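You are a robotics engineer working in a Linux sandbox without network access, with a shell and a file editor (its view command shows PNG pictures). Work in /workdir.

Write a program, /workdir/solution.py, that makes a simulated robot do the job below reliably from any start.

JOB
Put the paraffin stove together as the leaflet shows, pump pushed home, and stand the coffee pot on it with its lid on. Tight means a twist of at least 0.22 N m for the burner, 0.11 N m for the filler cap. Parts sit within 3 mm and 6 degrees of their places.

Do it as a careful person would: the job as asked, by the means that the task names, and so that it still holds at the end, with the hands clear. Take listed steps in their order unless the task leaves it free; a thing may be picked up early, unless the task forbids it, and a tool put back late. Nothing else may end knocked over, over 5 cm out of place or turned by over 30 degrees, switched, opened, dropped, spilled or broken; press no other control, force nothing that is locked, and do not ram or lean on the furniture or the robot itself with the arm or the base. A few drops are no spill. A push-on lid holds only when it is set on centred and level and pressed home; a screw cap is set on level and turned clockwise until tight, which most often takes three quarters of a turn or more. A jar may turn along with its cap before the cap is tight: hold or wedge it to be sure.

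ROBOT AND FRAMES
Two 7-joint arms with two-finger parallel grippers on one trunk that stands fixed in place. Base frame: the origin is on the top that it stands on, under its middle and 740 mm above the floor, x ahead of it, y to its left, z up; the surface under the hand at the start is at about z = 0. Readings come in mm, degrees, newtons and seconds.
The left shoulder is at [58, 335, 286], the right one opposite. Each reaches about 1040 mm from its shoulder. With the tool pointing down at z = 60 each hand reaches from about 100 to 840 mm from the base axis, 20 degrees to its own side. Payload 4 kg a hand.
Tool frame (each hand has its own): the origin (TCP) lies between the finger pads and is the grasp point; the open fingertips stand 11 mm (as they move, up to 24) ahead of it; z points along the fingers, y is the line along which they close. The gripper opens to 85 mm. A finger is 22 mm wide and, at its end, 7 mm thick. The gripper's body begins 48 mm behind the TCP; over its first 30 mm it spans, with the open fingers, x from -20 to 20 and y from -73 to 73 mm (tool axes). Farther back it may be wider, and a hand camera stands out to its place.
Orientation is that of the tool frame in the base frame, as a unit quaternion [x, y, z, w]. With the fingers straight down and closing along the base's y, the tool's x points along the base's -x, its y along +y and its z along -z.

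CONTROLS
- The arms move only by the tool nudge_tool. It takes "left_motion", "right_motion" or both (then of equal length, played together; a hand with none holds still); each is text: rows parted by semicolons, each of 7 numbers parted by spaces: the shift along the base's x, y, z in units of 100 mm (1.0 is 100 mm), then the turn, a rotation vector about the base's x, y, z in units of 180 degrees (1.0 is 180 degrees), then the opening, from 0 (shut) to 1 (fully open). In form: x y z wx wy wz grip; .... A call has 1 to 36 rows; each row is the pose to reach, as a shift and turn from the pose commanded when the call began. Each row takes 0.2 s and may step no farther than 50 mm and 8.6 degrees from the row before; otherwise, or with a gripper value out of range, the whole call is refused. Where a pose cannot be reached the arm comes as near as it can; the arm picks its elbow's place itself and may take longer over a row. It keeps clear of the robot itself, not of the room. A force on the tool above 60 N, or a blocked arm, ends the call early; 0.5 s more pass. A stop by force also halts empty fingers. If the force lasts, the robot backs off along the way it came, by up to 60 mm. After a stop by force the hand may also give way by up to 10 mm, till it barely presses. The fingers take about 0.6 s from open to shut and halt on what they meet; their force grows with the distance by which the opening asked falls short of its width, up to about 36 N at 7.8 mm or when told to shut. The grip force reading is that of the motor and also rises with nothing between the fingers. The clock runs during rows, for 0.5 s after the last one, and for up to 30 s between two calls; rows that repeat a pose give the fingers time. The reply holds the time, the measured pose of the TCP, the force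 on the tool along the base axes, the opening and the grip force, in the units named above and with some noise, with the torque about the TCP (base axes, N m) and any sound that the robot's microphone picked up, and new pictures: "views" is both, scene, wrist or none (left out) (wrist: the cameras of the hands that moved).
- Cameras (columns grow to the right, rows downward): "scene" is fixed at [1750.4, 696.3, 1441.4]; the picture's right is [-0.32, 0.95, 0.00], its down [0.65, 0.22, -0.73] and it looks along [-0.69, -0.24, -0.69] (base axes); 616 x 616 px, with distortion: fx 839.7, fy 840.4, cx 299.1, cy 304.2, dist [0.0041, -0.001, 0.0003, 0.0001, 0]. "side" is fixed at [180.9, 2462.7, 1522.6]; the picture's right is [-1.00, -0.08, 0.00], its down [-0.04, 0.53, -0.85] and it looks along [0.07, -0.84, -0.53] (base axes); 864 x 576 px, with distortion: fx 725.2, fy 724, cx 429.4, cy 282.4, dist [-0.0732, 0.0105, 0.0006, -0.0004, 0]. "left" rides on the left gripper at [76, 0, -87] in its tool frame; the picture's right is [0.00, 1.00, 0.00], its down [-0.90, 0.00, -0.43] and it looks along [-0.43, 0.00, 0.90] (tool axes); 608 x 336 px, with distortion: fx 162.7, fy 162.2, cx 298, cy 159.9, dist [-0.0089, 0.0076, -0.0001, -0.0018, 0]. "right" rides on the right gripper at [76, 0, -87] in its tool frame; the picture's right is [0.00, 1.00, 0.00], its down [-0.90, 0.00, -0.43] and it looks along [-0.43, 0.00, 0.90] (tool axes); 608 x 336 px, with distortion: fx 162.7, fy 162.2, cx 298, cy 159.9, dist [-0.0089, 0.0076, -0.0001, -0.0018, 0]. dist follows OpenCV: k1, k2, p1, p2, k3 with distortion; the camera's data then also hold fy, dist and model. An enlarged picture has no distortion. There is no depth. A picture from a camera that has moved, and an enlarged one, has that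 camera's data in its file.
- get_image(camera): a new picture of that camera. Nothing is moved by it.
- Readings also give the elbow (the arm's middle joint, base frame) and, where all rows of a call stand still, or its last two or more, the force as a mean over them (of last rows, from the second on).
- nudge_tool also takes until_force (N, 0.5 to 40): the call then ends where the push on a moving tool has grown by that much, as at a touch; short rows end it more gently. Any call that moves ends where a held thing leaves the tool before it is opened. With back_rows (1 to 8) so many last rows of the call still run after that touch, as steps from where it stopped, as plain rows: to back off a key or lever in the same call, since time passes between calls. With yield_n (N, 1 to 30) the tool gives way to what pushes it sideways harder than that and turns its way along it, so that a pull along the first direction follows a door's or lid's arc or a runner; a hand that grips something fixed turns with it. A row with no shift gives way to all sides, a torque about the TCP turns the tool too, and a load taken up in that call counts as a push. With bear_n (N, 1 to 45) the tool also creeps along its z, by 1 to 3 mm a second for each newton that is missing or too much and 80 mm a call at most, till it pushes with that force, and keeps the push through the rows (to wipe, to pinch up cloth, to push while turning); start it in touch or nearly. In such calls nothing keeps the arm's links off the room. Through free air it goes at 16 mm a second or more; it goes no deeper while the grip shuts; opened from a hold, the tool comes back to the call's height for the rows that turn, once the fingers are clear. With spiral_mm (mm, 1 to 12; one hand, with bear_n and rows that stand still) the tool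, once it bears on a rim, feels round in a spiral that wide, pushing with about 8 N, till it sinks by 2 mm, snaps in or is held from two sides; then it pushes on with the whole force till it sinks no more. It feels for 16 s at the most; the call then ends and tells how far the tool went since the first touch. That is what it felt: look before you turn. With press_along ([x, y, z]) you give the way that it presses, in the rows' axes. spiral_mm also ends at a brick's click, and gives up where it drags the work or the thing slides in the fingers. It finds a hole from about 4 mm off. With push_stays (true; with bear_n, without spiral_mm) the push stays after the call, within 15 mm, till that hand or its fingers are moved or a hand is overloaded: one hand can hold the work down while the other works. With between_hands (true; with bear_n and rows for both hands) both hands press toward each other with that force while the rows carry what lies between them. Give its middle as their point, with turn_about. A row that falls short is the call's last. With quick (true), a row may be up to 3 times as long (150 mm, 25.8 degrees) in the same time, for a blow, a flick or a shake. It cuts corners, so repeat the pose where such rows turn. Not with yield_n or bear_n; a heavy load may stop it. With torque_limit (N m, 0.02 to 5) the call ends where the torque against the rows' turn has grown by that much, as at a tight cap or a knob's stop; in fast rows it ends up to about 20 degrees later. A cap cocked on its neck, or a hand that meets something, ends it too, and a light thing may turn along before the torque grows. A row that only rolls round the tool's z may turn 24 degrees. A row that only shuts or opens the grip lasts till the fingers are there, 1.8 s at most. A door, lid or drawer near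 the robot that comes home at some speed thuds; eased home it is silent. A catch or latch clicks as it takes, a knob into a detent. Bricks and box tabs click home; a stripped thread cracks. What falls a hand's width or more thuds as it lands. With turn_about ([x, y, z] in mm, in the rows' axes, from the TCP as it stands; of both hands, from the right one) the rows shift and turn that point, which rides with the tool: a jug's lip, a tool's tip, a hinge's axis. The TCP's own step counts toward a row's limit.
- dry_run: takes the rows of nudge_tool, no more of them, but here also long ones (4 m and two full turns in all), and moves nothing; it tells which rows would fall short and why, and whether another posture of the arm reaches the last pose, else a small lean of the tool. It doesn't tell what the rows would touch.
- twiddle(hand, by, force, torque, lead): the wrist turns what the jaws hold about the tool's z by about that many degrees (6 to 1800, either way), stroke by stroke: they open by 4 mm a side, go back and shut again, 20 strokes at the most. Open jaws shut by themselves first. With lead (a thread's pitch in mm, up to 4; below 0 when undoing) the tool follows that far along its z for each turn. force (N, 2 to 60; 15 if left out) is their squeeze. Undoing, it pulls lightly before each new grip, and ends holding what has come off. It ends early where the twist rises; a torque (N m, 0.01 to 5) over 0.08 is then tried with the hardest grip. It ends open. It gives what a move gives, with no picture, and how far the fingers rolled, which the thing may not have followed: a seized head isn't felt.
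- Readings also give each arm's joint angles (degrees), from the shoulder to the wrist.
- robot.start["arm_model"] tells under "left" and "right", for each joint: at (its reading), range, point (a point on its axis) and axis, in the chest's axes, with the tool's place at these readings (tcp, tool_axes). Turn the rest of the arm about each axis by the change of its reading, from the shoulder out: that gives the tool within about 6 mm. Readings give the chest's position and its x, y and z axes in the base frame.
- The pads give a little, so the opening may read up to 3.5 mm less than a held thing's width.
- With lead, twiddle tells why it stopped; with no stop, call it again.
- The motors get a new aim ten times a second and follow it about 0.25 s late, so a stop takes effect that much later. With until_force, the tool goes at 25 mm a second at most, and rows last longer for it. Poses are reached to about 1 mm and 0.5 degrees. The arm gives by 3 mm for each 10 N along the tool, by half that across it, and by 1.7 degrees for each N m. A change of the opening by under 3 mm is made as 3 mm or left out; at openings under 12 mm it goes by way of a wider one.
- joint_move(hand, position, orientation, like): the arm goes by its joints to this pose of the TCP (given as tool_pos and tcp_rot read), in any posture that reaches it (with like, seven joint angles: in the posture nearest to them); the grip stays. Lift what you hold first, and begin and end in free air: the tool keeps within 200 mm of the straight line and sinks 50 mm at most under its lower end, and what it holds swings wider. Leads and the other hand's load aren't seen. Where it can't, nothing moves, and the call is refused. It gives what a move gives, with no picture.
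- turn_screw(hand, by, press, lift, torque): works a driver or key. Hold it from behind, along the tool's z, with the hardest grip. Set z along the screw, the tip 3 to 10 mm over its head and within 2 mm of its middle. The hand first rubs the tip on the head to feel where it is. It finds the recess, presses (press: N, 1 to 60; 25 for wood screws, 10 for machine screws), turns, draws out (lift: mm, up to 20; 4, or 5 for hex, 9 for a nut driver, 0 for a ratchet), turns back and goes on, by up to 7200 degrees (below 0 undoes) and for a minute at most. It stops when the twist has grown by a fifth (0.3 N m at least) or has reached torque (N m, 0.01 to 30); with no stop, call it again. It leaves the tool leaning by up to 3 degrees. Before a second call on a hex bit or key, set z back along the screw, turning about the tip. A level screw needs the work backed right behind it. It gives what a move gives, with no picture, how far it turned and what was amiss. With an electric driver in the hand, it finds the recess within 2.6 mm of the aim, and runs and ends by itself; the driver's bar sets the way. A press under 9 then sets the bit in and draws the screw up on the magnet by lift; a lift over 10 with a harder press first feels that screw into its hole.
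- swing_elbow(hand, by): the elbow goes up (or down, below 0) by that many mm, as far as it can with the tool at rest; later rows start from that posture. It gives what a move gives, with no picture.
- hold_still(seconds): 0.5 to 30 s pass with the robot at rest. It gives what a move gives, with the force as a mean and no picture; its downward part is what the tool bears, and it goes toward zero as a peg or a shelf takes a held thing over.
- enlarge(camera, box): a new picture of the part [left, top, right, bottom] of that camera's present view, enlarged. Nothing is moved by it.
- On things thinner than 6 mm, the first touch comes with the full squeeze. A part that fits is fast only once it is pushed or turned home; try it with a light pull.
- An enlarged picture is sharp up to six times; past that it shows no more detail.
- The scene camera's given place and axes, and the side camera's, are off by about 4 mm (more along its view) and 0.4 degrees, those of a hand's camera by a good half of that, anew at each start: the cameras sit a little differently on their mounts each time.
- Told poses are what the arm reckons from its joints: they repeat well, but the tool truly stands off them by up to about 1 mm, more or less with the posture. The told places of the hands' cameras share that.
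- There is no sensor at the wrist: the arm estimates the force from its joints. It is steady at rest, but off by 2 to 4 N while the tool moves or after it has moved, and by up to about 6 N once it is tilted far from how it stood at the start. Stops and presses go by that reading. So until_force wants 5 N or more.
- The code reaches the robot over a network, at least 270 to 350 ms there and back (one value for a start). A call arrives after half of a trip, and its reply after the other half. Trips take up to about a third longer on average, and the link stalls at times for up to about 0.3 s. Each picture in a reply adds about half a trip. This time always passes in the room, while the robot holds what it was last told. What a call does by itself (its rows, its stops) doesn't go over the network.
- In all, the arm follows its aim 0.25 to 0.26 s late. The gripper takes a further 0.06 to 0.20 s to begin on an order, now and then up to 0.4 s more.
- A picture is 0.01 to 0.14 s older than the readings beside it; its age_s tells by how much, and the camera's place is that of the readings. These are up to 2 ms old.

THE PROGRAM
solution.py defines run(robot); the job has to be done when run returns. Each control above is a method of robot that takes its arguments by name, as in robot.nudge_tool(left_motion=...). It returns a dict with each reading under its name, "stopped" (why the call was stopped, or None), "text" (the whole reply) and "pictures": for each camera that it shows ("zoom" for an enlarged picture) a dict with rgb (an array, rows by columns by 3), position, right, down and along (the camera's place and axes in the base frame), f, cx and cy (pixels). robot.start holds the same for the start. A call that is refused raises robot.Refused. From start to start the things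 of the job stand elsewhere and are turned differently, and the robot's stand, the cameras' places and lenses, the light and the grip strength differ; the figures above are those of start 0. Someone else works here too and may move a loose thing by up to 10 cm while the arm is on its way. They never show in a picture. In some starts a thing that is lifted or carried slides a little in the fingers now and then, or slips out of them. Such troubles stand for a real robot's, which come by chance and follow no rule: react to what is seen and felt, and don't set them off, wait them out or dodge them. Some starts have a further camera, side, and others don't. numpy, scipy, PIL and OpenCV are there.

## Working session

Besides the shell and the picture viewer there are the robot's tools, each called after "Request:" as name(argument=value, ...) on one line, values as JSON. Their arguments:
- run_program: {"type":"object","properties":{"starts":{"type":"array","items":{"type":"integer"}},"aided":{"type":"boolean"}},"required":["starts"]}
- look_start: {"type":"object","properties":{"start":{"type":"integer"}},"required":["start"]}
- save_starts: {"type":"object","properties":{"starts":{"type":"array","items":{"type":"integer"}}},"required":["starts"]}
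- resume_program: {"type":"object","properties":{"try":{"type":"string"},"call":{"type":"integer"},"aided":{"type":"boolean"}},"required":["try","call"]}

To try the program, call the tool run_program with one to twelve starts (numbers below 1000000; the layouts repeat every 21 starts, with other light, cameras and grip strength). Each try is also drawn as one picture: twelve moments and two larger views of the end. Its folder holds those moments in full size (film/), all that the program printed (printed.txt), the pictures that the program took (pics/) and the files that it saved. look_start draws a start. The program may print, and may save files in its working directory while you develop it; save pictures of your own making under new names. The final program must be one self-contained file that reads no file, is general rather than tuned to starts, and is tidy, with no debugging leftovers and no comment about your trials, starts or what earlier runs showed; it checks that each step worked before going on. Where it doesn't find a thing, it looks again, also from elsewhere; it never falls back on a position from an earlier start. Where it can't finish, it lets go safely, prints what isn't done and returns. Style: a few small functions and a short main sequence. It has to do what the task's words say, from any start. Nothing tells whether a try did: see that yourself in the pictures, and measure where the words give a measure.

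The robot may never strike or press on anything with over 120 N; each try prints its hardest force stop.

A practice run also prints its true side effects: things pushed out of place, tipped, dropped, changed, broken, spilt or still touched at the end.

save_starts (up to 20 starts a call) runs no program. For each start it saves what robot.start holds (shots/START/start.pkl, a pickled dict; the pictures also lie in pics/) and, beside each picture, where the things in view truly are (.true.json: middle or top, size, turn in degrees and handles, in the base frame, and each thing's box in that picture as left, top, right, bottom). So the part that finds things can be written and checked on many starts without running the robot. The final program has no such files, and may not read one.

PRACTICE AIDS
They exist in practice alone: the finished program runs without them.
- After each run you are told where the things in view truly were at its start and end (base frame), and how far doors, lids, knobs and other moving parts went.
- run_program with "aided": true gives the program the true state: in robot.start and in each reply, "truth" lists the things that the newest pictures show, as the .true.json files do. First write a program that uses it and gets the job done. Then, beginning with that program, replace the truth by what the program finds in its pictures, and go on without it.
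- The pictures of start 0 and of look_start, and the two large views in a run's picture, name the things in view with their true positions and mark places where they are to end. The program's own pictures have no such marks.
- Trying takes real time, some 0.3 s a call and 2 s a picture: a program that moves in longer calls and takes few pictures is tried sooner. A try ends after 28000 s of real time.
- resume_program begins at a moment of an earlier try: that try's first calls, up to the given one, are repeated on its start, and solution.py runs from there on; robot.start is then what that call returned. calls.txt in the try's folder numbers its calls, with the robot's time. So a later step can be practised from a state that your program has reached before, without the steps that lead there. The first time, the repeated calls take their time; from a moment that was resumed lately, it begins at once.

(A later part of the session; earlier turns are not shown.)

```bash
cd /workdir && cat dev/head.py dev/geo.py dev/vision.py
```

```text
from contextlib import suppress

import cv2
import numpy as np
from numpy.linalg import inv, norm
from scipy.spatial import ConvexHull, cKDTree
from scipy.spatial.transform import Rotation as Rot

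# ---------------------------------------------------------------- geometry

X, Y, Z = np.eye(3)


def unit(v):
    return v / (np.linalg.norm(v, axis=-1, keepdims=True) + 1e-12)


def frame(p=(0, 0, 0), R=np.eye(3)):
    T = np.eye(4)
    T[:3, :3], T[:3, 3] = R, p
    return T


def shift(x=0, y=0, z=0):
    return frame((x, y, z))


def turn(axis, degrees):
    return frame(R=Rot.from_rotvec(unit(np.asarray(axis, float)) * np.radians(degrees)).as_matrix())


def apply(T, points):
    return np.asarray(points, float) @ T[:3, :3].T + T[:3, 3]


def twisted(T, v):
    """T after a small shift v[:3] and turn v[3:] (radians) in its own axes."""
    return T @ frame(v[:3], Rot.from_rotvec(v[3:]).as_matrix())


def lathe(*profile, n=32):
    """Corners of a round body from its (radius, height) pairs."""
    a = np.arange(n) * 2 * np.pi / n
    return np.vstack([np.c_[r * np.cos(a), r * np.sin(a), np.full(n, z)] for r, z in profile])


def box(x0, x1, y0, y1, z0, z1):
    return np.array([(x, y, z) for x in (x0, x1) for y in (y0, y1) for z in (z0, z1)], float)


def plate(outline, thickness):
    return np.array([(x, y, z) for x, z in outline for y in (-thickness / 2, thickness / 2)], float)


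def rod(a, b, r0, r1=None):
    a, b = np.asarray(a, float), np.asarray(b, float)
    R = Rot.align_vectors([b - a], [Z])[0].as_matrix()
    return apply(frame(a, R), lathe((r0, 0), (r1 or r0, np.linalg.norm(b - a)), n=12))


def oblong(x0, x1, y0, y1, z):
    return np.array([(x0, y0, z), (x1, y0, z), (x1, y1, z), (x0, y1, z)], float)


def surface_points(a, b, c):
    n = int(max(norm(b - a), norm(c - a), norm(c - b)) / 4) + 1
    i, j = np.triu_indices(n + 1)
    return a + np.outer(i / n, b - a) + np.outer(1 - j / n, c - a)


def thinned(points, cell):
    return points[np.unique(np.floor(points / cell), axis=0, return_index=True)[1]]


class Shape:
    """A thing made of convex pieces; loops are further edges on upward faces (holes, rims)."""

    def __init__(self, pieces, loops=(), step=1.5):
        self.pieces, self.planes, edges, skin = pieces, [], [], []
        for corners in pieces:
            hull = ConvexHull(corners)
            skin += [surface_points(*corners[face]) for face in hull.simplices]
            self.planes.append(np.unique(hull.equations.round(4), axis=0))
            normals = hull.equations[:, :3]
            for i, (face, others) in enumerate(zip(hull.simplices, hull.neighbors)):
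                for k, j in enumerate(others):
                    if j > i and normals[i] @ normals[j] < 0.9999:
                        edges.append((*corners[np.delete(face, k)], normals[i], normals[j]))
        for loop in loops:
            up = unit(np.cross(loop, np.roll(loop, -1, 0)).sum(0))
            edges += [(a, b, up, 0 * up) for a, b in zip(loop, np.roll(loop, -1, 0))]
        a, b, n1, n2 = np.array(edges).transpose(1, 0, 2)
        length = np.linalg.norm(b - a, axis=1)
        count = np.maximum(1, np.round(length / step)).astype(int)
        of = np.repeat(np.arange(len(a)), count)
        along = np.concatenate([(np.arange(c) + 0.5) / c for c in count])[:, None]
        self.points, self.tangents = a[of] + along * (b - a)[of], unit(b - a)[of]
        self.n1, self.n2, self.length = n1[of], n2[of], (length / count)[of]
        self.crease = (self.n1 * self.n2).sum(1) < 0.6
        self.corners, self.skin = np.vstack(pieces), thinned(np.vstack(skin), 4)

    def hides(self, eye, points):
        """Which points lie behind or within the shape, seen from the eye (all in its own frame)."""
        hidden = np.zeros(len(points), bool)
        for planes in self.planes:
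            start = planes[:, :3] @ eye + planes[:, 3] + 0.15
            rate = (points - eye) @ planes[:, :3].T
            t = -start / np.where(np.abs(rate) < 1e-9, 1e-9, rate)
            enter = np.where(rate <= -1e-9, t, 0).max(1)
            hidden |= enter < np.minimum(1, np.where(rate > -1e-9, t, 1).min(1))
        return hidden

    def edges(self, eye):
        """Indices of the edge points that the eye sees, and which of them are on an outline."""
        ray = unit(eye - self.points)
        f1, f2 = (ray * self.n1).sum(1), (ray * self.n2).sum(1)
        outline = f1 * f2 < 0
        index = np.flatnonzero(outline | (self.crease & (np.maximum(f1, f2) > 0.1)))
        index = index[~self.hides(eye, self.points[index])]
        return index, outline[index]
# ---------------------------------------------------------------- fitting shapes to pictures

class View:
    """An enlarged picture from a hand's camera; mount is that camera's correction (shared, 4 x 4)."""

    def __init__(self, picture, mount):
        axes = np.c_[picture["right"], picture["down"], picture["along"]]
        self.told = frame(picture["position"], Rot.from_matrix(axes).as_matrix())
        self.mount, self.f, self.centre = mount, picture["f"], np.array([picture["cx"], picture["cy"]])
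        self.rgb = picture["rgb"]
        lab = cv2.cvtColor(np.float32(self.rgb) / 255, cv2.COLOR_RGB2Lab)
        self.lab = cv2.GaussianBlur(lab, (0, 0), 0.7)
        self.size = np.array(self.rgb.shape[1::-1])
        self.blockers = []

    @property
    def pose(self):
        return self.told @ self.mount

    def project(self, points):
        local = apply(inv(self.pose), points)
        return self.centre + self.f * local[..., :2] / np.maximum(local[..., 2:], 1)

    def within(self, pixels, margin=3):
        return ((pixels > margin) & (pixels < self.size - 1 - margin)).all(-1)

    def clear(self, points):
        """Which points are in the picture and not behind something known."""
        clear = self.within(self.project(points))
        for shape, pose in self.blockers:
            clear[clear] = ~shape.hides(apply(inv(pose), self.pose[:3, 3]), apply(inv(pose), points[clear]))
        return clear


def pick_from(image, pixels):
    """Interpolated values of an image at an array (n, m, 2) of pixels."""
    return cv2.remap(image, np.float32(pixels), None, cv2.INTER_LINEAR, borderMode=cv2.BORDER_REPLICATE)


class Trace:
    """The edge points of a shape in one view, and the picture's edges near each of them."""

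    def __init__(self, shape, pose, view, reach):
        eye = apply(inv(pose), view.pose[:3, 3])
        index, outline = shape.edges(eye)
        keep = view.clear(apply(pose, shape.points[index]))
        index, outline = index[keep], outline[keep]
        self.view, self.local = view, shape.points[index]
        world = apply(pose, self.local)
        self.pixels = view.project(world)
        self.scale = view.f / max(30, apply(inv(view.pose), pose[:3, 3])[2])
        step = view.project(apply(pose, self.local + 0.1 * shape.tangents[index])) - self.pixels
        self.tangent = unit(step)
        self.normal = self.tangent[:, ::-1] * [1, -1]
        self.weight = shape.length[index] * norm(step, axis=1) * 10 / self.scale * np.where(outline, 1, 0.5)
        self.offsets = self.strength = np.zeros((0, 1))
        if len(index):
            self.find_edges(int(reach * self.scale) + 3)

    def find_edges(self, half):
        s = np.arange(-half, half + 1.0)
        line = self.pixels[:, None] + s[:, None] * self.normal[:, None]
        lab = sum(pick_from(self.view.lab, line + k * self.tangent[:, None]) for k in (-2, -1, 0, 1, 2)) / 5
        g = norm(lab[:, 2:] - lab[:, :-2], axis=2) / 2
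        before, here, after = g[:, :-2], g[:, 1:-1], g[:, 2:]
        peak = (here > before) & (here >= after)
        self.offsets = s[2:-2] + 0.5 * (before - after) / np.minimum(before - 2 * here + after, -1e-6) * peak
        self.strength = peak * here ** 2 / (here ** 2 + 1.5 ** 2) * (0.7 + 0.3 * here / (here + 5))

    def residuals(self, pose, sigma):
        """Distance (px) from each point to the edges near it, and how well each is matched (0 to 1)."""
        moved = ((self.view.project(apply(pose, self.local)) - self.pixels) * self.normal).sum(1)
        gap = self.offsets - moved[:, None]
        near = self.strength * np.exp(-0.5 * (gap / max(0.8, sigma * self.scale)) ** 2)
        return (near * gap).sum(1) / (near.sum(1) + 1e-9), near.max(1)

    def slopes(self, pose):
        """How the points move along their normals with a twist of the shape, and of the camera."""
        camera = self.view.pose
        p = apply(inv(camera) @ pose, self.local)
        g = np.c_[self.normal, -(self.normal * p[:, :2]).sum(1) / p[:, 2]] * self.view.f / p[:, 2:]
        h = g @ camera[:3, :3].T @ pose[:3, :3]
        return np.c_[h, np.cross(self.local, h)], -np.c_[g, np.cross(p, g)]


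def refine(shape, pose, views, spread, reach=2.0, mount=None):
    """Fits a pose to the views; spread is how far (mm, degrees) each of its six freedoms may be off.
    With mount, that camera correction is fitted as well. Gives the pose and the share of edges found."""
    spread = np.r_[spread, np.multiply([3, 3, 3, 0.3, 0.3, 0.3], mount is not None)]
    prior = 1 / (spread * np.tile([1, 1, 1] + [np.pi / 180] * 3, 2) + 1e-7) ** 2
    total = np.zeros(12)
    for start, end in ((reach / 2, reach / 4), (reach / 4, 0.2)):
        traces = [t for t in (Trace(shape, pose, view, 2.5 * start) for view in views) if len(t.local)]
        for sigma in np.geomspace(start, end, 8):
            H, b = np.diag(prior), -prior * total
            for trace in traces:
                gap, match = trace.residuals(pose, sigma)
                J = np.hstack(trace.slopes(pose))
                w = trace.weight * match / (match + 0.2) / (3 * trace.scale * max(sigma, 0.3)) ** 2
                H, b = H + J.T @ (J * w[:, None]), b + J.T @ (w * gap)
            step = np.linalg.solve(H, b)
            total += step
            pose = twisted(pose, step[:6])
            if mount is not None:
                mount[:] = twisted(mount, step[6:])
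    found = sum(t.weight @ t.residuals(pose, 0.4)[1] for t in traces)
    return pose, found / (sum(t.weight.sum() for t in traces) + 10)
```

```bash
cd /workdir && cat dev/motion.py
```

```text
# ---------------------------------------------------------------- the robot and its moves

DOWN = frame(R=np.diag([-1.0, 1, -1]))
FULL = 85.0
MAX_SPIN = np.radians(160)


class Failed(Exception):
    """A step could not be done."""


def fingertip(opening):
    """How far the fingertips stand ahead of the TCP."""
    return np.sqrt(57.15 ** 2 - (opening / 2 - 5.5) ** 2) - 32.85


def hand_spheres(opening):
    """The gripper, its camera and the wrist as rows of x, y, z, radius in the tool frame."""
    tip, y = fingertip(opening), opening / 2
    finger = [(x, y + 3.5, tip - z, 3.5) for x in (-8, 0, 8) for z in (3, 11, 19)]
    finger += [(x, y + r, tip - z, r) for x in (-4, 4) for z, r in ((28, 8), (38, 10), (52, 13))]
    finger += [(0, 0.6 * y + 27, -48, 14), (0, 27, -65, 20), (0, 53, -68, 20), (0, 40, -92, 26)]
    finger += [(78, 12, -99, 20), (78, 34, -99, 20)]
    body = [(0, 0, -68, 22), (0, 0, -112, 42), (50, 0, -120, 28), (0, 0, -165, 62)]
    body += [(0, 0, z, 48) for z in (-220, -265, -310)]
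    return np.array(finger + [(x, -y, z, r) for x, y, z, r in finger] + body, float)


def finger_shape(opening):
    """The fingers and the palm, as far as they block the hand's camera."""
    tip, y = fingertip(opening), opening / 2
    finger = np.vstack([box(-11.5, 11.5, y - 0.5, y + 8, tip - 1, tip + 0.5), box(-14, 14, y - 0.5, y + 14, tip - 38, tip - 20)])
    link = np.vstack([box(-15, 15, y - 1, y + 18, tip - 40, tip - 30), box(-21, 21, 5, 73, -80, -60)])
    mirror = np.array([1, -1, 1])
    return Shape([finger, finger * mirror, link, link * mirror, box(-32, 32, -45, 45, -90, -52)], step=50)


def ball_points(spheres):
    a = np.arange(60)
    z = 1 - (2 * a + 1) / 60
    ball = np.c_[np.sqrt(1 - z * z) * np.cos(2.4 * a), np.sqrt(1 - z * z) * np.sin(2.4 * a), z]
    return (spheres[:, None, :3] + spheres[:, None, 3:] * ball).reshape(-1, 3)


def chain(a, b, radius, count):
    return np.c_[np.linspace(a, b, count), np.full(count, radius)]


def between(A, B, fraction):
    swing = Rot.from_matrix(B[:3, :3] @ A[:3, :3].T).as_rotvec()
    return frame(A[:3, 3] + fraction * (B[:3, 3] - A[:3, 3]), Rot.from_rotvec(fraction * swing).as_matrix() @ A[:3, :3])


def apart(A, B):
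    """Distance (mm) and angle (degrees) between two poses."""
    return norm(A[:3, 3] - B[:3, 3]), np.degrees(Rot.from_matrix(A[:3, :3].T @ B[:3, :3]).magnitude())


def tilt(T):
    """Degrees by which the z axis of a pose (or of each of an array of poses) is off the vertical."""
    return np.degrees(np.arccos(np.minimum(1, np.abs(T[..., 2, 2]))))


class Hand:
    """One arm. Its free moves are planned in states: the wrist's radius, bearing and height from the shoulder,
    the hand's spin against that bearing (0 with the camera outward) and the hand's lean."""

    def __init__(self, cell, side):
        self.cell, self.side, self.mount = cell, side, np.eye(4)
        self.held, self.in_hand, self.grip, self.parked = None, None, FULL, False
        model = cell.reading["arm_model"][side]
        shoulder, elbow, wrist = np.array(model["point"])[[1, 3, 5]]
        self.shoulder = shoulder + cell.reading["chest position"]
        self.upper, self.fore, self.length = norm(elbow - shoulder), norm(wrist - elbow), norm(model["tcp"] - wrist)
        self.outward = np.sign(self.shoulder[1])
        picture = cell.reading["pictures"][side]
        self.camera = inv(self.pose) @ View(picture, self.mount).told

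    def read(self, name):
        return np.array(self.cell.reading[f"{self.side}_{name}"], float)

    @property
    def pose(self):
        return frame(self.read("tool_pos"), Rot.from_quat(self.read("tcp_rot")).as_matrix())

    @property
    def other(self):
        return next(hand for hand in self.cell.hands if hand is not self)

    def states(self, poses):
        z = poses[:, :3, 2]
        wrist = poses[:, :3, 3] - self.length * z - self.shoulder
        lean = unit(np.cross(-Z, z)) * np.arccos(np.clip(-z[:, 2:], -1, 1))
        level = Rot.from_rotvec(-lean).apply(poses[:, :3, 0])
        heading, bearing = np.arctan2(level[:, 1], level[:, 0]), np.arctan2(wrist[:, 1], wrist[:, 0])
        spin = (heading - bearing + np.pi) % (2 * np.pi) - np.pi
        lean = Rot.from_rotvec(-heading[:, None] * Z).apply(lean)
        return np.c_[norm(wrist[:, :2], axis=1), bearing, wrist[:, 2], spin, lean[:, :2]]

    def poses(self, states):
        radius, bearing, height, spin = states[:, :4].T
        R = Rot.from_rotvec((bearing + spin)[:, None] * Z) * Rot.from_rotvec(np.c_[states[:, 4:], 0 * spin])
        poses = np.tile(np.eye(4), (len(states), 1, 1))
        poses[:, :3, :3] = R.as_matrix() * [1, -1, -1]
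        wrist = self.shoulder + np.c_[radius * np.cos(bearing), radius * np.sin(bearing), height]
        poses[:, :3, 3] = wrist + self.length * poses[:, :3, 2]
        return poses

    def joints_of(self, poses):
        """Wrist and elbow (taken as up) for each pose, and the wrist's distance from the shoulder."""
        wrist = poses[:, :3, 3] - self.length * poses[:, :3, 2]
        span = norm(wrist - self.shoulder, axis=1, keepdims=True)
        u = (wrist - self.shoulder) / span
        a = np.clip((span ** 2 + self.upper ** 2 - self.fore ** 2) / (2 * span), 0, self.upper)
        return wrist, self.shoulder + a * u + np.sqrt(self.upper ** 2 - a ** 2) * unit(Z - u * u[:, 2:]), span[:, 0]

    def strain(self, poses):
        """How awkward each pose is for the joints; infinite where it is out of reach."""
        wrist, elbow, span = self.joints_of(poses)
        radius, bearing, _, spin = self.states(poses)[:, :4].T
        bend = np.degrees(np.arccos(np.clip((unit(wrist - elbow) * poses[:, :3, 2]).sum(1), -1, 1)))
        limit = self.upper + self.fore
        over = lambda value, start, scale: np.maximum(0, value - start) / scale
        strain = (over(span, limit - 70, 30) + over(-span, -310, 30) + over(-bend, -25, 12) + over(bend, 100, 10)
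                  + over(np.abs(spin), 2.2, 0.5) + over(np.abs(bearing), 1.7, 0.4) + over(-radius, -200, 50))
        fits = (span < limit - 10) & (span > 255) & (bend < 113) & (np.abs(spin) < MAX_SPIN) & (np.abs(bearing) < 2.6)
        return np.where(fits & (radius > 110), strain, np.inf)

    def spheres(self, poses, opening, load=False):
        """The hand, the arm and (with load) what it holds, as spheres in the base frame for each pose."""
        local = hand_spheres(opening)
        if load and self.held:
            skin = thinned(apply(self.in_hand, self.held.shape.skin), 14)
            local = np.vstack([local, np.c_[skin, np.full(len(skin), 5)]])
        wrist, elbow, _ = self.joints_of(poses)
        arm = [wrist + f * (elbow - wrist) for f in (0.25, 0.5, 0.75, 1)]
        arm += [elbow + f * (self.shoulder - elbow) for f in (0.2, 0.4, 0.6)]
        centres = local[:, :3] @ poses[:, :3, :3].transpose(0, 2, 1) + poses[:, None, :3, 3]
        return np.concatenate([centres, np.stack(arm, 1)], 1), np.r_[local[:, 3], np.full(len(arm), 48)]

    def body_points(self):
        """Points on the arm as it stands now."""
        centres, radii = self.spheres(self.pose[None], self.grip, True)
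        wrist, elbow = self.joints_of(self.pose[None])[0][0], self.read("elbow")
        return ball_points(np.vstack([np.c_[centres[0], radii][:-7], chain(wrist, elbow, 50, 8), chain(elbow, self.shoulder, 50, 10)]))

    def clearance(self, poses, obstacles, opening=None, load=False):
        """The least gap (mm, up to 40) to the obstacles and the wall at each pose; below 0 where it meets the table."""
        centres, radii = self.spheres(poses, self.grip if opening is None else opening, load)
        gaps = np.empty(centres.shape[:2])
        for group in (radii < 15, radii >= 15):
            gaps[:, group] = obstacles.query(centres[:, group], distance_upper_bound=radii[group].max() + 40)[0]
        if self.cell.wall is not None:
            gaps = np.minimum(gaps, self.cell.wall[2] - centres[..., :2] @ self.cell.wall[:2])
        height = centres[..., 2] - radii
        gaps = np.minimum(gaps - radii, np.where(radii > 4, height, np.where(height < 0.5, -1, 40)))
        return np.minimum(gaps.min(1), 40)

    def route(self, goal):
        """Poses along a clear way to the goal, or None."""
        obstacles = self.cell.obstacles(self.held, extra=self.other.body_points())
        start, end = self.states(np.array([self.pose, goal]))
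        if abs(start[3]) > 2.4 and start[3] * self.outward * self.read("joint angles")[6] > 0:
            start[3] -= 2 * np.pi * np.sign(start[3])
        at_ends = self.clearance(np.array([self.pose, goal]), obstacles, load=True)
        best = (-np.inf, None)
        for vias in self.detours(start, end):
            poses = self.poses(self.sweep([start, *vias, end]))
            span = self.joints_of(poses)[2]
            if span.max() > self.upper + self.fore - 5 or span.min() < 247:
                continue
            from_ends = norm(poses[:, None, :3, 3] - poses[[0, -1], :3, 3], axis=2)
            wanted = np.minimum(30, (at_ends - 1 + 0.15 * from_ends).min(1))
            gaps = self.clearance(poses, obstacles, load=True)
            if (gaps >= wanted).all():
                return poses[1:]
            if (gaps >= np.minimum(10, wanted - 1)).all() and (gaps - wanted).min() > best[0]:
                best = (gaps - wanted).min(), poses[1:]
        return best[1]

    def detours(self, start, end):
        """Lists of states to pass through: none, then ever higher ones, then ones at other radii."""
        def raised(state, height, radius=None):
            state = state.copy()
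            state[2] = min(600, max(state[2], height - self.shoulder[2] + self.length * np.cos(norm(state[4:]))))
            furthest = np.sqrt(max((self.upper + self.fore - 25) ** 2 - state[2] ** 2, 1))
            nearest = np.sqrt(max(275 ** 2 - state[2] ** 2, 130 ** 2))
            state[0] = np.clip(radius or state[0], nearest, furthest)
            return state

        yield []
        for height in (160, 230, 300, 370, 440, 520):
            yield [raised(start, height), raised(end, height)]
        for height in (300, 400, 520):
            for radius in (400, 250, 560):
                yield [raised(start, height), raised(start, height, radius), raised(end, height, radius), raised(end, height)]
                for first in ((start, end), (end, start)):
                    spun = raised(np.r_[first[0][:3], first[1][3:]], height, radius)
                    yield [raised(start, height), spun, raised(end, height)]

    def sweep(self, corners):
        """States along straight lines between the given ones, close enough together to check for contact."""
        states = [corners[0]]
        for a, b in zip(corners, corners[1:]):
            probe = self.poses(np.linspace(a, b, 7))
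            steps = np.array([apart(A, B) for A, B in zip(probe, probe[1:])]).max(0) * 6 / [20, 3.8]
            states += list(np.linspace(a, b, int(steps.max()) + 2)[1:])
        return np.array(states)

    def rows(self, poses):
        here, grip = self.pose, self.grip / FULL
        rows = [(*(T[:3, 3] - here[:3, 3]) / 100, *Rot.from_matrix(T[:3, :3] @ here[:3, :3].T).as_rotvec() / np.pi, grip) for T in poses]
        return {f"{self.side}_motion": "; ".join(" ".join(f"{v:.5f}" for v in row) for row in rows)}

    def reaches(self, poses):
        """Whether the robot says that it can follow these poses."""
        poses = poses[np.unique(np.linspace(0, len(poses) - 1, 30).round().astype(int))]
        try:
            return "every row is in reach" in self.cell.robot.dry_run(**self.rows(poses))["text"]
        except self.cell.robot.Refused:
            return False

    def play(self, poses, **options):
        """One call of rows. Gives why it was stopped, or None."""
        self.parked = False
        return self.cell.call("nudge_tool", **self.rows(poses), **options)["stopped"]

    def line(self, goal, step=30, start=None):
        start = self.pose if start is None else start
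        distance, angle = apart(start, goal)
        count = min(34, int(max(distance / step, angle / 6)) + 1)
        return np.array([between(start, goal, (i + 1) / count) for i in range(count)])

    def move(self, goal, step=30, **options):
        return self.play(self.line(goal, step), **options)

    def settle(self, goal, tolerance=0.35):
        """A straight move in free air, corrected until the tool is there."""
        for _ in range(4):
            distance, angle = apart(self.pose, goal)
            if distance < tolerance and angle < 0.3:
                break
            if self.move(goal):
                raise Failed(f"the {self.side} hand was stopped on its way")

    def follow(self, poses):
        poses = list(poses[(len(poses) + 1) % 2::2])
        while poses:
            count = next((i for i, T in enumerate(poses[:34]) if apart(self.pose, T)[1] > 165), 34)
            if self.play(np.vstack([self.line(poses[0], 45)[:-1], poses[:count]])[:36]):
                raise Failed(f"the {self.side} hand was stopped on its way")
            poses = poses[count:]

    def travel(self, goal, then=()):
        """Goes to the goal by a clear way, provided that the poses after it are in reach too."""
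        way = self.route(goal)
        if way is None or not self.reaches(np.array([*way, *then])):
            return False
        self.follow(way)
        distance, angle = apart(self.pose, goal)
        return distance < 15 and angle < 5

        self.grip = np.clip(opening, 0, FULL)
        self.play([self.pose])
        return float(self.read("opening"))

    def park(self):
        """Takes the hand up and outward, as far aside as the wall allows."""
        if self.parked:
            return
        bearings = self.outward * np.radians([60, 45, 30, 15, 0, -15, -30])
        poses = self.poses(np.array([(370, bearing, 440, 0, 0, 0) for bearing in bearings]))
        roomy = self.clearance(poses, self.cell.obstacles(self.held), FULL) >= 39
        if not any(self.travel(pose) for pose in poses[roomy]):
            raise Failed(f"the {self.side} arm found no way aside")
        joints = self.read("joint angles")
        if max(abs(joints[2]), abs(joints[4])) > 70:
            bearing = np.degrees(self.states(self.pose[None])[0, 1])
            with suppress(self.cell.robot.Refused):
                self.cell.call("joint_move", hand=self.side, position=list(self.read("tool_pos")), orientation=list(self.read("tcp_rot")),
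                               like=[-self.outward * bearing, 5, 0, 85, 0, 90, 0])
        self.parked = True

    def picture(self, box):
        reply = self.cell.call("enlarge", camera=self.side, box=[int(v) for v in box])
        view = View(reply["pictures"]["zoom"], self.mount)
        view.blockers = [(finger_shape(float(self.read("opening"))), self.pose)]
        return view

    def zoom(self, points, margin=8):
        """An enlarged picture that holds the points, with a margin in mm."""
        lens = self.cell.lenses[self.side]
        local = apply(inv(self.pose @ self.camera @ self.mount), points)
        depth = np.maximum(local[:, 2:], 30)
        pixels = lens["centre"] + lens["f"] * local[:, :2] / depth
        low, high = (pixels - lens["f"] * margin / depth).min(0), (pixels + lens["f"] * margin / depth).max(0)
        half = lens["size"] / 2 * np.clip(((high - low) / lens["size"]).max(), 1 / 6, 1)
        middle = np.clip((low + high) / 2, half, lens["size"] - half)
        return self.picture([*(middle - half), *(middle + half)])

    def go_see(self, point, distance, slant, seen=(), lowest=0, ignored=()):
        """Points the camera at a point from about slant degrees off the vertical, unlike the views already seen."""
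        aim = apply(self.camera, distance * unit(np.array([0, -0.28, 1])))
        poses = np.array([frame(point) @ turn(Z, yaw) @ turn(Y, lean) @ DOWN @ frame(-aim)
                          for lean in range(-55, 46, 10) for yaw in range(0, 360, 15)])
        poses = poses[np.isfinite(self.strain(poses)) & (poses[:, 2, 3] > lowest)]
        if not len(poses):
            return False
        cameras = poses @ self.camera
        rays = unit(cameras[:, :3, 3] - point)
        cost = self.strain(poses) + np.abs(np.degrees(np.arccos(rays[:, 2])) - slant) / 12 + tilt(poses) / 60
        cost += np.abs(self.states(poses) - self.states(self.pose[None]))[:, 3] / 4
        for view in seen:
            cost += np.maximum(0, 2 * cameras[:, :3, 0] @ view.told[:3, 0]) + 3 * np.exp((rays @ unit(view.told[:3, 3] - point) - 1) / 0.1)
        sight = point + rays[:, None] * np.arange(25, distance, 10)[:, None]
        cost += 6 * (self.cell.obstacles(*ignored).query(sight, distance_upper_bound=20)[0].min(1) < 14)
        cost[self.clearance(poses, self.cell.obstacles(extra=self.other.body_points()), load=True) < 25] = np.inf
        return any(self.travel(poses[i]) for i in np.argsort(cost)[:8] if np.isfinite(cost[i]))


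class Thing:
    def __init__(self, name, shape, pose=None):
        self.name, self.shape, self.pose = name, shape, pose


class Cell:
    """The robot's latest readings and what is known of the things around it."""

    def __init__(self, robot):
        self.robot, self.reading = robot, dict(robot.start)
        self.things, self.wall = [], None
        self.hands = [Hand(self, side) for side in ("left", "right")]
        self.lenses = {side: dict(f=p["f"], centre=np.array([p["cx"], p["cy"]]), size=np.array(p["rgb"].shape[1::-1]))
                       for side, p in robot.start["pictures"].items()}
        trunk = [chain((0, 0, 20), (0, 0, 100), 55, 4), chain((-40, 0, 110), (50, 0, 110), 35, 4), chain((0, 0, 100), (-100, 0, 820), 30, 30)]
        trunk += [chain(hand.shoulder * [1, 1, 0], hand.shoulder, 52, 12) for hand in self.hands]
        self.trunk = ball_points(np.vstack(trunk))

    def call(self, control, **arguments):
        reply = getattr(self.robot, control)(**arguments)
        self.reading.update(reply)
        return reply

    def obstacles(self, *ignored, extra=None):
        ignored += tuple(hand.held for hand in self.hands)
        clouds = [apply(t.pose, t.shape.skin) for t in self.things if t.pose is not None and t not in ignored]
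        return cKDTree(np.vstack([self.trunk, *clouds] + ([] if extra is None else [extra])))
```

```bash
cd /workdir && cat dev/dbg.py dev/par.py dev/truth.py dev/e1.py dev/mk.sh dev/lib.py
```

```text
import json,pickle,glob,os,sys,time
from PIL import Image
np.set_printoptions(precision=2,suppress=True,linewidth=200)
def loadpic(p):
    d=json.load(open(p+'.json')); d={k:(np.array(v) if isinstance(v,list) else v) for k,v in d.items()}; d['rgb']=np.array(Image.open(p+'.png').convert('RGB')); return d
def overlay(view,items,k=1.0,crop=False):
    im=cv2.resize(np.ascontiguousarray(view.rgb[:,:,::-1]),None,fx=k,fy=k,interpolation=cv2.INTER_CUBIC)
    allp=[]
    for shape,pose in items:
        t=Trace(shape,pose,view,1)
        if not len(t.local): continue
        m=t.residuals(pose,0.4)[1]; allp.append(t.pixels)
        for p,mm in zip(t.pixels,m):
            cv2.circle(im,tuple(np.int32(((p+.5)*k-.5)*16)),10,(0,255,0) if mm>.4 else (255,0,255),-1,cv2.LINE_AA,4)
    if crop and allp:
        p=np.vstack(allp)*k; a=np.maximum(p.min(0)-20,0).astype(int); b=(p.max(0)+20).astype(int); im=im[a[1]:b[1],a[0]:b[0]]
    return np.ascontiguousarray(im[::-1,::-1])
def sheet(ims,out,width=1900):
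    rows=[[]];w=0
    for im in ims:
        if w+im.shape[1]>width and rows[-1]: rows.append([]);w=0
        rows[-1].append(im);w+=im.shape[1]
    W=max(sum(i.shape[1] for i in r) for r in rows)
    M=np.zeros((sum(max(i.shape[0] for i in r) for r in rows),W,3),np.uint8);y=0
    for r in rows:
        x=0
        for i in r: M[y:y+i.shape[0],x:x+i.shape[1]]=i;x+=i.shape[1]
        y+=max(i.shape[0] for i in r)
    cv2.imwrite(out,M)
def show(T):
    return f"{T[:3,3].round(2)} ypr {Rot.from_matrix(T[:3,:3]).as_euler('ZYX',degrees=True).round(2)}"
def fitshape(make,par,free,pose,views,spread,mount=None,iters=4,reach=2.0,sd=2.0):
    from scipy.spatial import cKDTree
    par=dict(par)
    for it in range(iters):
        s=make(**par); pose,sc=refine(s,pose,views,spread,reach if it==0 else 1.0,mount)
        disp=[]
        for k in free:
            q=dict(par);q[k]+=0.02; s2=make(**q); d,i=cKDTree(s2.points).query(s.points); D=(s2.points[i]-s.points)/0.02; D[d>0.08]=0; disp.append(D)
        tree=cKDTree(s.points)
        n=len(free); sp=np.r_[spread,np.multiply([3,3,3,.3,.3,.3],mount is not None)]*np.tile([1,1,1]+[np.pi/180]*3,2)+1e-7
        H=np.diag(np.r_[1/sp**2,np.full(n,1/sd**2)]);b=np.zeros(12+n)
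        sig=max(0.25,0.9*0.65**it)
        for v in views:
            t=Trace(s,pose,v,2.5)
            if not len(t.local): continue
            gap,m=t.residuals(pose,sig); Jp,Jc=t.slopes(pose); idx=tree.query(t.local)[1]
            J=np.c_[Jp,Jc,np.array([(Jp[:,:3]*D[idx]).sum(1) for D in disp]).T]
            w=t.weight*m/(m+.2)/(3*t.scale*.3)**2
            H+=J.T@(J*w[:,None]);b+=J.T@(w*gap)
        st=np.linalg.solve(H,b); pose=twisted(pose,st[:6])
        if mount is not None: mount[:]=twisted(mount,st[6:12])
        for k,d in zip(free,st[12:]): par[k]+=d
    sdv=np.sqrt(np.diag(np.linalg.inv(H)))[12:]
    print('score',round(sc,3),show(pose)); print(' '.join(f'{k}={par[k]:.2f}({e:.2f})' for k,e in zip(free,sdv)))
    return par,pose
import inspect
def defaults(f): return {k:v.default for k,v in inspect.signature(f).parameters.items()}
def m_tank(R=82.3,z0=18,z1=42,R2=79.5,z2=56,R3=58,z3=70,zt=77,rr=8.4,rs=4.85,fx=-23.9,fy=-45.7,rf=11,zf=78,zfs=88,s0=82.8,s1=99.2,sw=5.3,sz=58,sb=2,h0=84.5,h1=97.7,hw=3.6,tr=11.2,tz=38,tx=94,ti=9,Rb=73,zb=2,zr=90,zs=104):
    P=[lathe((Rb,zb),(R,z0),(R,z1),(R2,z2),(R3,z3),(10,zt),n=48),lathe((rr,70),(rr,zr)),lathe((rs,zr),(rs,zs-1),(rs-1,zs),n=16),
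       apply(shift(fx,fy),lathe((rf,65),(rf,zf))),apply(shift(fx,fy),lathe((rs,zf),(rs,zfs-1),(rs-1,zfs),n=16)),
       apply(shift(z=tz)@turn(Y,90),lathe((tr,70),(tr,tx)))]
    L=[apply(shift(z=tz)@turn(Y,90),lathe((ti,tx+.01)))]
    for a in (60,180,300):
        P.append(apply(turn(Z,a),box(s0,s1,-sw,sw,sb,sz))); L.append(apply(turn(Z,a),oblong(h0,h1,-hw,hw,sz)))
    return Shape(P,L)
def m_cup(R=25.5,h=14,Ri=22.3,rh=5.8,zf=3): return Shape([lathe((R,0),(R,h))],[lathe((Ri,h))],step=1)
def m_small(R=11.5,h=20,c=1.2,cz=1.2): return Shape([lathe((R,0),(R,h-cz),(R-c,h))],step=1)
def m_large(R=20,h=28,c=1.5,cz=4): return Shape([lathe((R,0),(R,h-cz),(R-c,h))],step=1)
def m_filler(R=13,R2=13.5,h=16,R3=9,h2=18): return Shape([lathe((R,0),(R2,h),(R3,h2))],step=1)
def m_peg(R=27,h=10,r=4.3,h2=23): return Shape([lathe((R,0),(R,h)),lathe((r,h),(r,h2),n=16)],step=1)
def m_ring(R=80,h=10,Ri=35,c=2): return Shape([lathe((R,0),(R,h-c),(R-c,h),n=48)],[lathe((Ri,h))])
def m_lid(R=44,z0=6,z1=8,r2=8,z2=22,rk=10.5,k0=28,k1=37,rt=8,h=41): return Shape([lathe((36,0),(R,z0),(R,z1),(r2,z2)),lathe((4.5,20),(4.5,k0),n=12),lathe((rk,k0),(rk,k1),(rt,h))],step=1)
def m_burner(n=11,nh=15,R=24,h0=33,h1=48,Ri=21,rp=6.7,hp=58,c=1.5): return Shape([lathe((n,0),(n,nh)),lathe((R,h0),(R,h1)),lathe((rp,h0+5),(rp,hp-c),(rp-c,hp),n=16)],[lathe((Ri,h1))],step=1)
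def m_pump(rl=6.7,l=11,rr=2.5,g0=50,rg0=5,g1=57,rg=7,f0=67,f1=75,rf=11.5,k0=78,rk=9.7,k1=96,c=1.5):
    return Shape([apply(turn(Y,90),lathe(*p)) for p in ([(rl,0),(rl,l)],[(rr,l),(rr,k0)],[(rg0,g0),(rg,g1),(rg,f0)],[(rf,f0),(rf,f1)],[(rk-c,k0),(rk,k0+c),(rk,k1-c),(rk-c,k1)])],step=1)
def m_leg(w=5,h=164,t=4,a=-56,z1=158,z0=151,z2=147,gx=-11,gz=138,lx=-10,lt=-4):
    return Shape([plate([(-w,0),(w,0),(w,h),(-w,h)],t),plate([(a,z0),(a,z1),(0,z1),(0,z2)],t),plate([(gx,z2+1.5),(-w,gz),(0,z1),(gx,z1)],t),plate([(lx,z1),(lt,h),(0,z1)],t)])
def m_pot(Rb=55,R=60,z1=8,z2=30,Rt=42,h=92,Ri=40): return Shape([lathe((Rb,0),(R,z1),(R,z2),(Rt,h),n=48)],[lathe((Ri,h),n=48)])
def m_stand(a=75,b=40,h=12,y0=23,sw=8.5,sd=10.5,sh=45): return Shape([box(-a,a,-b,b,0,h)]+[box(x-sw,x+sw,-y0-sd,-y0+sd,h,sh) for x in (-50,0,50)])
def m_rest(a=50,b=20,h=5): return Shape([box(-a,a,-b,b,0,h)])
def truth_world(cell, T):
    """dev only: obstacles from a table of true places"""
    def at(t,dx=0,z=0,dyaw=0): return shift(t['centre'][0],t['centre'][1],z)@turn(Z,t['yaw']+dyaw)@shift(dx)
    W={}
    for k,t in T.items():
        n=t['name']
        if n=='stove tank': W['tank']=(m_tank(R=81.7,z0=19,z1=49.7,R2=75.7,z2=62),at(t,2.5))
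        elif n=='pump plunger': W['pump']=(m_pump(),at(t,-48,20,-90)); W['rest']=(m_rest(),at(t,0,0,-90))
        elif n=='spirit cup': W['cup']=(m_cup(),at(t))
        elif n=='small burner cap': W['small']=(m_small(),at(t))
        elif n=='large burner cap': W['large']=(m_large(),at(t))
        elif n=='filler cap': W['filler']=(m_filler(),at(t))
        elif n=='burner peg': W['peg']=(m_peg(),at(t))
        elif n=='pot ring': W['ring']=(m_ring(),at(t))
        elif n=='coffee pot lid': W['lid']=(m_lid(),at(t))
        elif n=='copper coffee pot': W['pot']=(Shape([lathe((60,0),(60,30),(42,92)),box(-100,100,-8,8,20,92)]),at(t))
        elif n=='burner': W['burner']=(Shape([lathe((30,0),(30,55))]),at(t))
        elif n=='stove leg': W[k]=(m_leg(),at(t,25,16))
        elif n=='leg stand': W['stand']=(m_stand(),at(t))
        elif n=='stove leaflet': W['leaflet']=(Shape([np.vstack([box(-210,210,-97,97,0,1),box(-210,210,0,60,264,265)])],step=6),at(t))
    W={k:Thing(k,*v) for k,v in W.items()}
    cell.things=list(W.values())
    if 'burner peg' in T:
        P=at(T['burner peg']); cell.wall=np.r_[P[:2,1],P[:2,1]@P[:2,3]+575]
    return W
def run(robot):
    cell=Cell(robot); out=[]; log=open('log.txt','w')
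    T={}
    def note():
        for t in cell.reading.get('truth',[]):
            k=t['name']+(str(np.round(np.array(t['centre'])/20)) if t['name']=='stove leg' else ''); T[k]=t
    note()
    def keep(hand,tag):
        note(); out.append(dict(cell.reading['pictures']['zoom'],tag=tag,side=hand.side,tool=hand.pose,opening=float(hand.read('opening')),joints=hand.read('joint angles')))
        print(tag,hand.side,hand.read('joint angles'),cell.reading['time'],file=log,flush=True)
    for h in cell.hands:
        p=h.pose; p[2,3]=440; h.move(p)
    for h in cell.hands:
        p=h.pose
        h.picture([0,0,608,336]); keep(h,'wide')
        for a in (-25,25):
            h.move(p@shift(z=-h.length)@turn(Y,a)@shift(z=h.length))
            h.picture([0,0,608,336]); keep(h,'wide')
        h.move(p)
    W=truth_world(cell,T)
    for h in cell.hands: h.park()
    for h in cell.hands:
        for x,y in ((430,600),(730,600),(780,220),(430,250),(130,200)) if h.side=='left' else ((130,-100),(430,-80),(800,-100),(430,-420)):
            P=shift(*T['burner peg']['centre'][:2])@turn(Z,T['burner peg']['yaw']); q=apply(inv(P),[x,y,0])
            if not(-555<q[0]<845 and -315<q[1]<450): continue
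            if h.go_see(np.array([x,y,0.]),540,10,lowest=300): h.picture([146,22,450,190]); keep(h,'survey')
            else: print('NO VIEW',x,y)
        h.park()
    W=truth_world(cell,T)
    for h in cell.hands:
        seen=[]; t=W['tank']
        for slant in (35,35,35,10,55):
            if h.go_see(apply(t.pose,[0,0,50]),290,slant,seen,ignored=[t]): seen.append(h.zoom(apply(t.pose,t.shape.corners))); keep(h,'tank')
            else: print('NO tank view',h.side)
        for k,t in W.items():
            if k in('tank','leaflet','rest') or k.startswith('stove leg') or (t.pose[1,3]>0)!=(h.side=='left'): continue
            pts=apply(t.pose,t.shape.corners); seen=[]
            if k=='stand': pts=np.vstack([pts,pts+[0,0,140]])
            c=(pts.min(0)+pts.max(0))/2; size=norm(pts-c,axis=1).max()
            for slant in {'burner':(25,45,45),'pot':(30,65),'stand':(40,55),'pump':(20,50)}.get(k,(45,)):
                if h.go_see(c,160+1.3*size,slant,seen,ignored=[t]+([W['rest']] if k=='pump' else [])): seen.append(h.zoom(pts)); keep(h,k)
                else: print('NO view',k,h.side)
        h.park()
    pickle.dump(dict(pics=out,truth=T,start={k:v for k,v in robot.start.items() if k!='pictures'}),open('survey.pkl','wb'))
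cd /workdir/dev; cat head.py geo.py vision.py motion.py dbg.py par.py truth.py $1 > ../solution.py
for _f in ('head','geo','vision','motion','dbg'): exec(open(f'/workdir/dev/{_f}.py').read())
```

View /workdir/start0/pics/000_scene.png

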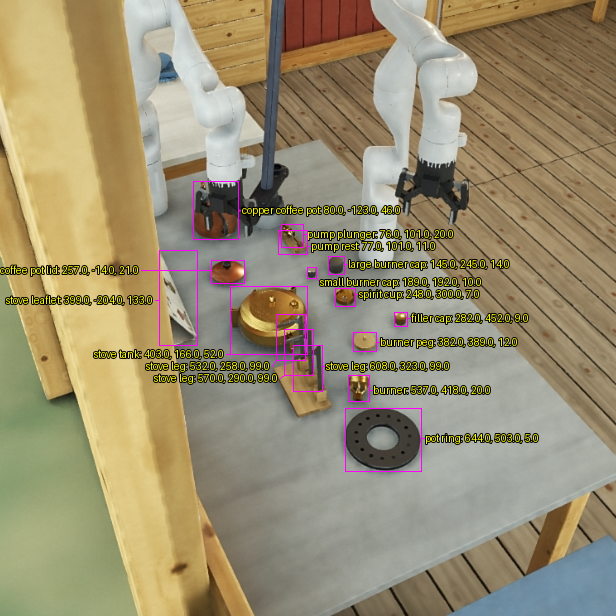

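```bash
cd /workdir && cat runs/008_start3/log.txt | tail -8; tail -12 runs/008_start3/calls.txt | cut -c1-400; tail -30 runs/008_start3/printed.txt | cut -c1-300; ls runs/008_start3 runs/008_start3/film; cat dev/mont.py
```

```text
tank left [  0.7  25.2 -33.   90.6   9.3  70.4 115.4] 88.6
pump left [ -5.9  36.7 -17.3  86.   18.2  58.  102.2] 95.4
pump left [ -7.1  56.5  17.8  56.  -36.2  98.2 -35.2] 103.1
cup left [ 11.5  59.3  15.   56.  -43.   86.7 -50.5] 106.8
small left [-13.1  36.6  23.7 113.2 -46.9  66.1 -22.2] 111.3
large left [-12.4  32.   21.7 118.7 -28.3  67.4  -6.4] 113.9
pot left [ -7.8  47.4  40.1  52.2 -43.4  87.2 -96.1] 118.2
lid left [-22.3  45.4  23.7  83.  -33.9  88.8 -19.4] 124.5
98 121.1 s dry_run
99 121.4 s dry_run
100 121.8 s dry_run
101 124.5 s nudge_tool
102 124.9 s enlarge
103 125.6 s dry_run
104 126.4 s dry_run
105 127.0 s dry_run
106 127.6 s dry_run
107 128.3 s dry_run
108 128.9 s dry_run
109 136.6 s nudge_tool
NO tank view left
NO view pot left
Traceback (most recent call last):
  File "solution.py", line 722, in run
    if h.go_see(c,160+1.3*size,slant,seen,ignored=[t]+([W['rest']] if k=='pump' else [])): seen.append(h.zoom(pts)); keep(h,k)
       ~~~~~~~~^^^^^^^^^^^^^^^^^^^^^^^^^^^^^^^^^^^^^^^^^^^^^^^^^^^^^^^^^^^^^^^^^^^^^^^^^^
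  File "solution.py", line 546, in go_see
    return any(self.travel(poses[i]) for i in np.argsort(cost)[:8] if np.isfinite(cost[i]))
  File "solution.py", line 546, in <genexpr>
    return any(self.travel(poses[i]) for i in np.argsort(cost)[:8] if np.isfinite(cost[i]))
               ~~~~~~~~~~~^^^^^^^^^^
  File "solution.py", line 486, in travel
    self.follow(way)
    ~~~~~~~~~~~^^^^^
  File "solution.py", line 478, in follow
    raise Failed(f"the {self.side} hand was stopped on its way")
<run_path>.Failed: the left hand was stopped on its way
runs/008_start3:
calls.txt
film
film.png
log.txt
pics
printed.txt
solution.py

runs/008_start3/film:
00_0s.png
01_12s.png
02_25s.png
03_38s.png
04_51s.png
05_64s.png
06_75s.png
07_89s.png
08_101s.png
09_114s.png
10_126s.png
11_137s.png
import sys,glob
from PIL import Image, ImageDraw
# usage: mont.py out cols scale rot files...
out,cols,scale,rot=sys.argv[1],int(sys.argv[2]),float(sys.argv[3]),int(sys.argv[4]); fs=sys.argv[5:]
ims=[]
for f in fs:
    im=Image.open(f).convert('RGB').rotate(rot,expand=True); im=im.resize((int(im.width*scale),int(im.height*scale)),Image.LANCZOS)
    ImageDraw.Draw(im).text((3,3),f.split('/')[-1],fill=(255,0,255)); ims.append(im)
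w=max(i.width for i in ims);h=max(i.height for i in ims)
M=Image.new('RGB',(w*cols,h*((len(ims)+cols-1)//cols)))
for k,i in enumerate(ims): M.paste(i,(k%cols*w,k//cols*h))
M.save(out)
```

```bash
cd /workdir && cat > solution.py <<'E'
def run(robot):
    print(robot.start["text"][:1500])
E
python3 dev/mont.py tmp/a.png 3 1 0 runs/008_start3/film/09_114s.png runs/008_start3/film/10_126s.png runs/008_start3/film/11_137s.png
```

```text
(no output)
```

Request:
resume_program(try="008_start3", call=109)

```text
start 3: the program ran to its end; ended at 137 s after 0 calls; force stops 0; side effects: none; picture: runs/009_start3/film.png
truly, at the start (base frame, mm): stove tank middle [405.0, 116.0, 52.0], turned 56.0 degrees; pump plunger middle [570.0, 292.0, 20.0], turned 136.0 degrees; spirit cup middle [604.0, 91.0, 7.0], turned 93.0 degrees; small burner cap middle [417.0, 340.0, 10.0], turned -95.0 degrees; large burner cap middle [296.0, 333.0, 14.0], turned 124.0 degrees; stove leg middle [114.0, 182.0, 99.0], turned -38.0 degrees; stove leg middle [83.0, 143.0, 99.0], turned -38.0 degrees; stove leg middle [52.0, 104.0, 99.0], turned -38.0 degrees; pot ring middle [135.0, -186.0, 5.0], turned -132.0 degrees; copper coffee pot middle [695.0, 488.0, 46.0], turned 7.0 degrees; coffee pot lid middle [448.0, 433.0, 21.0], turned 30.0 degrees; filler cap middle [6.0, 201.0, 9.0], turned -111.0 degrees; burner middle [153.0, -5.0, 20.0], turned -76.0 degrees; stove leaflet middle [270.0, 541.0, 133.0], turned 50.0 degrees; burner peg middle [290.0, 0.0, 12.0], turned 45.0 degrees; leg stand middle [88.0, 140.0, 23.0], turned 52.0 degrees
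truly, at the end (base frame, mm): stove tank middle [405.0, 116.0, 52.0], turned 56.0 degrees; pump plunger middle [570.0, 292.0, 20.0], turned 136.0 degrees; spirit cup middle [604.0, 91.0, 7.0], turned 93.0 degrees; small burner cap middle [417.0, 340.0, 10.0], turned -95.0 degrees; large burner cap middle [296.0, 333.0, 14.0], turned 124.0 degrees; stove leg middle [114.0, 182.0, 99.0], turned -38.0 degrees; stove leg middle [83.0, 143.0, 99.0], turned -38.0 degrees; stove leg middle [52.0, 104.0, 99.0], turned -38.0 degrees; pot ring middle [135.0, -186.0, 5.0], turned -132.0 degrees; copper coffee pot middle [695.0, 488.0, 46.0], turned 7.0 degrees; coffee pot lid middle [448.0, 433.0, 21.0], turned 30.0 degrees; filler cap middle [6.0, 201.0, 9.0], turned -111.0 degrees; burner middle [153.0, -5.0, 20.0], turned -76.0 degrees; leg stand middle [88.0, 140.0, 23.0], turned 52.0 degrees
time: 136.6
left_tool_pos: [6.3, 170.8, 385.1]
left_tcp_rot: [0.97, 0.18, 0.161, -0.029]
left_contact_force: [-0.7, -0.8, 0.1]
left_ft_torque: [0.31, -0.19, -0.15]
left_opening: 85.1
left_finger_force: 0.1
left_joint angles: [21.2, -37.2, -50.8, 102.5, -9.4, 101.8, -88.8]
left_elbow: [-178.1, 430.1, 618.0]
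right_tool_pos: [248.8, -653.4, 416.9]
right_tcp_rot: [0.866, -0.5, 0.0, -0.001]
right_contact_force: [0.4, -0.9, 0.1]
right_ft_torque: [0.2, 0.11, -0.12]
right_opening: 85.1
right_finger_force: 0.0
right_joint angles: [-29.5, 8.8, 37.6, 78.2, -5.5, 94.7, 6.3]
right_elbow: [116.2, -369.1, 701.0]
left joints allow a turn about the tool's z of: [320.0, -140.0]
the left upper arm leant on something, up to 49 N
chest position: [-0.1, -0.0, 285.8]
chest axes: [[1.0, 0.0, 0.0], [0.0, 1.0, 0.0], [0.0, 0.0, 1.0]]
head pan, tilt: [8.3, 62.1]
hardest press of base, trunk or arm so far: 49 N
stops so far: 1
stopped in row 29 (left hand): the arm was blocked (upper arm on something outside); the commanded pose is now the measured one
```

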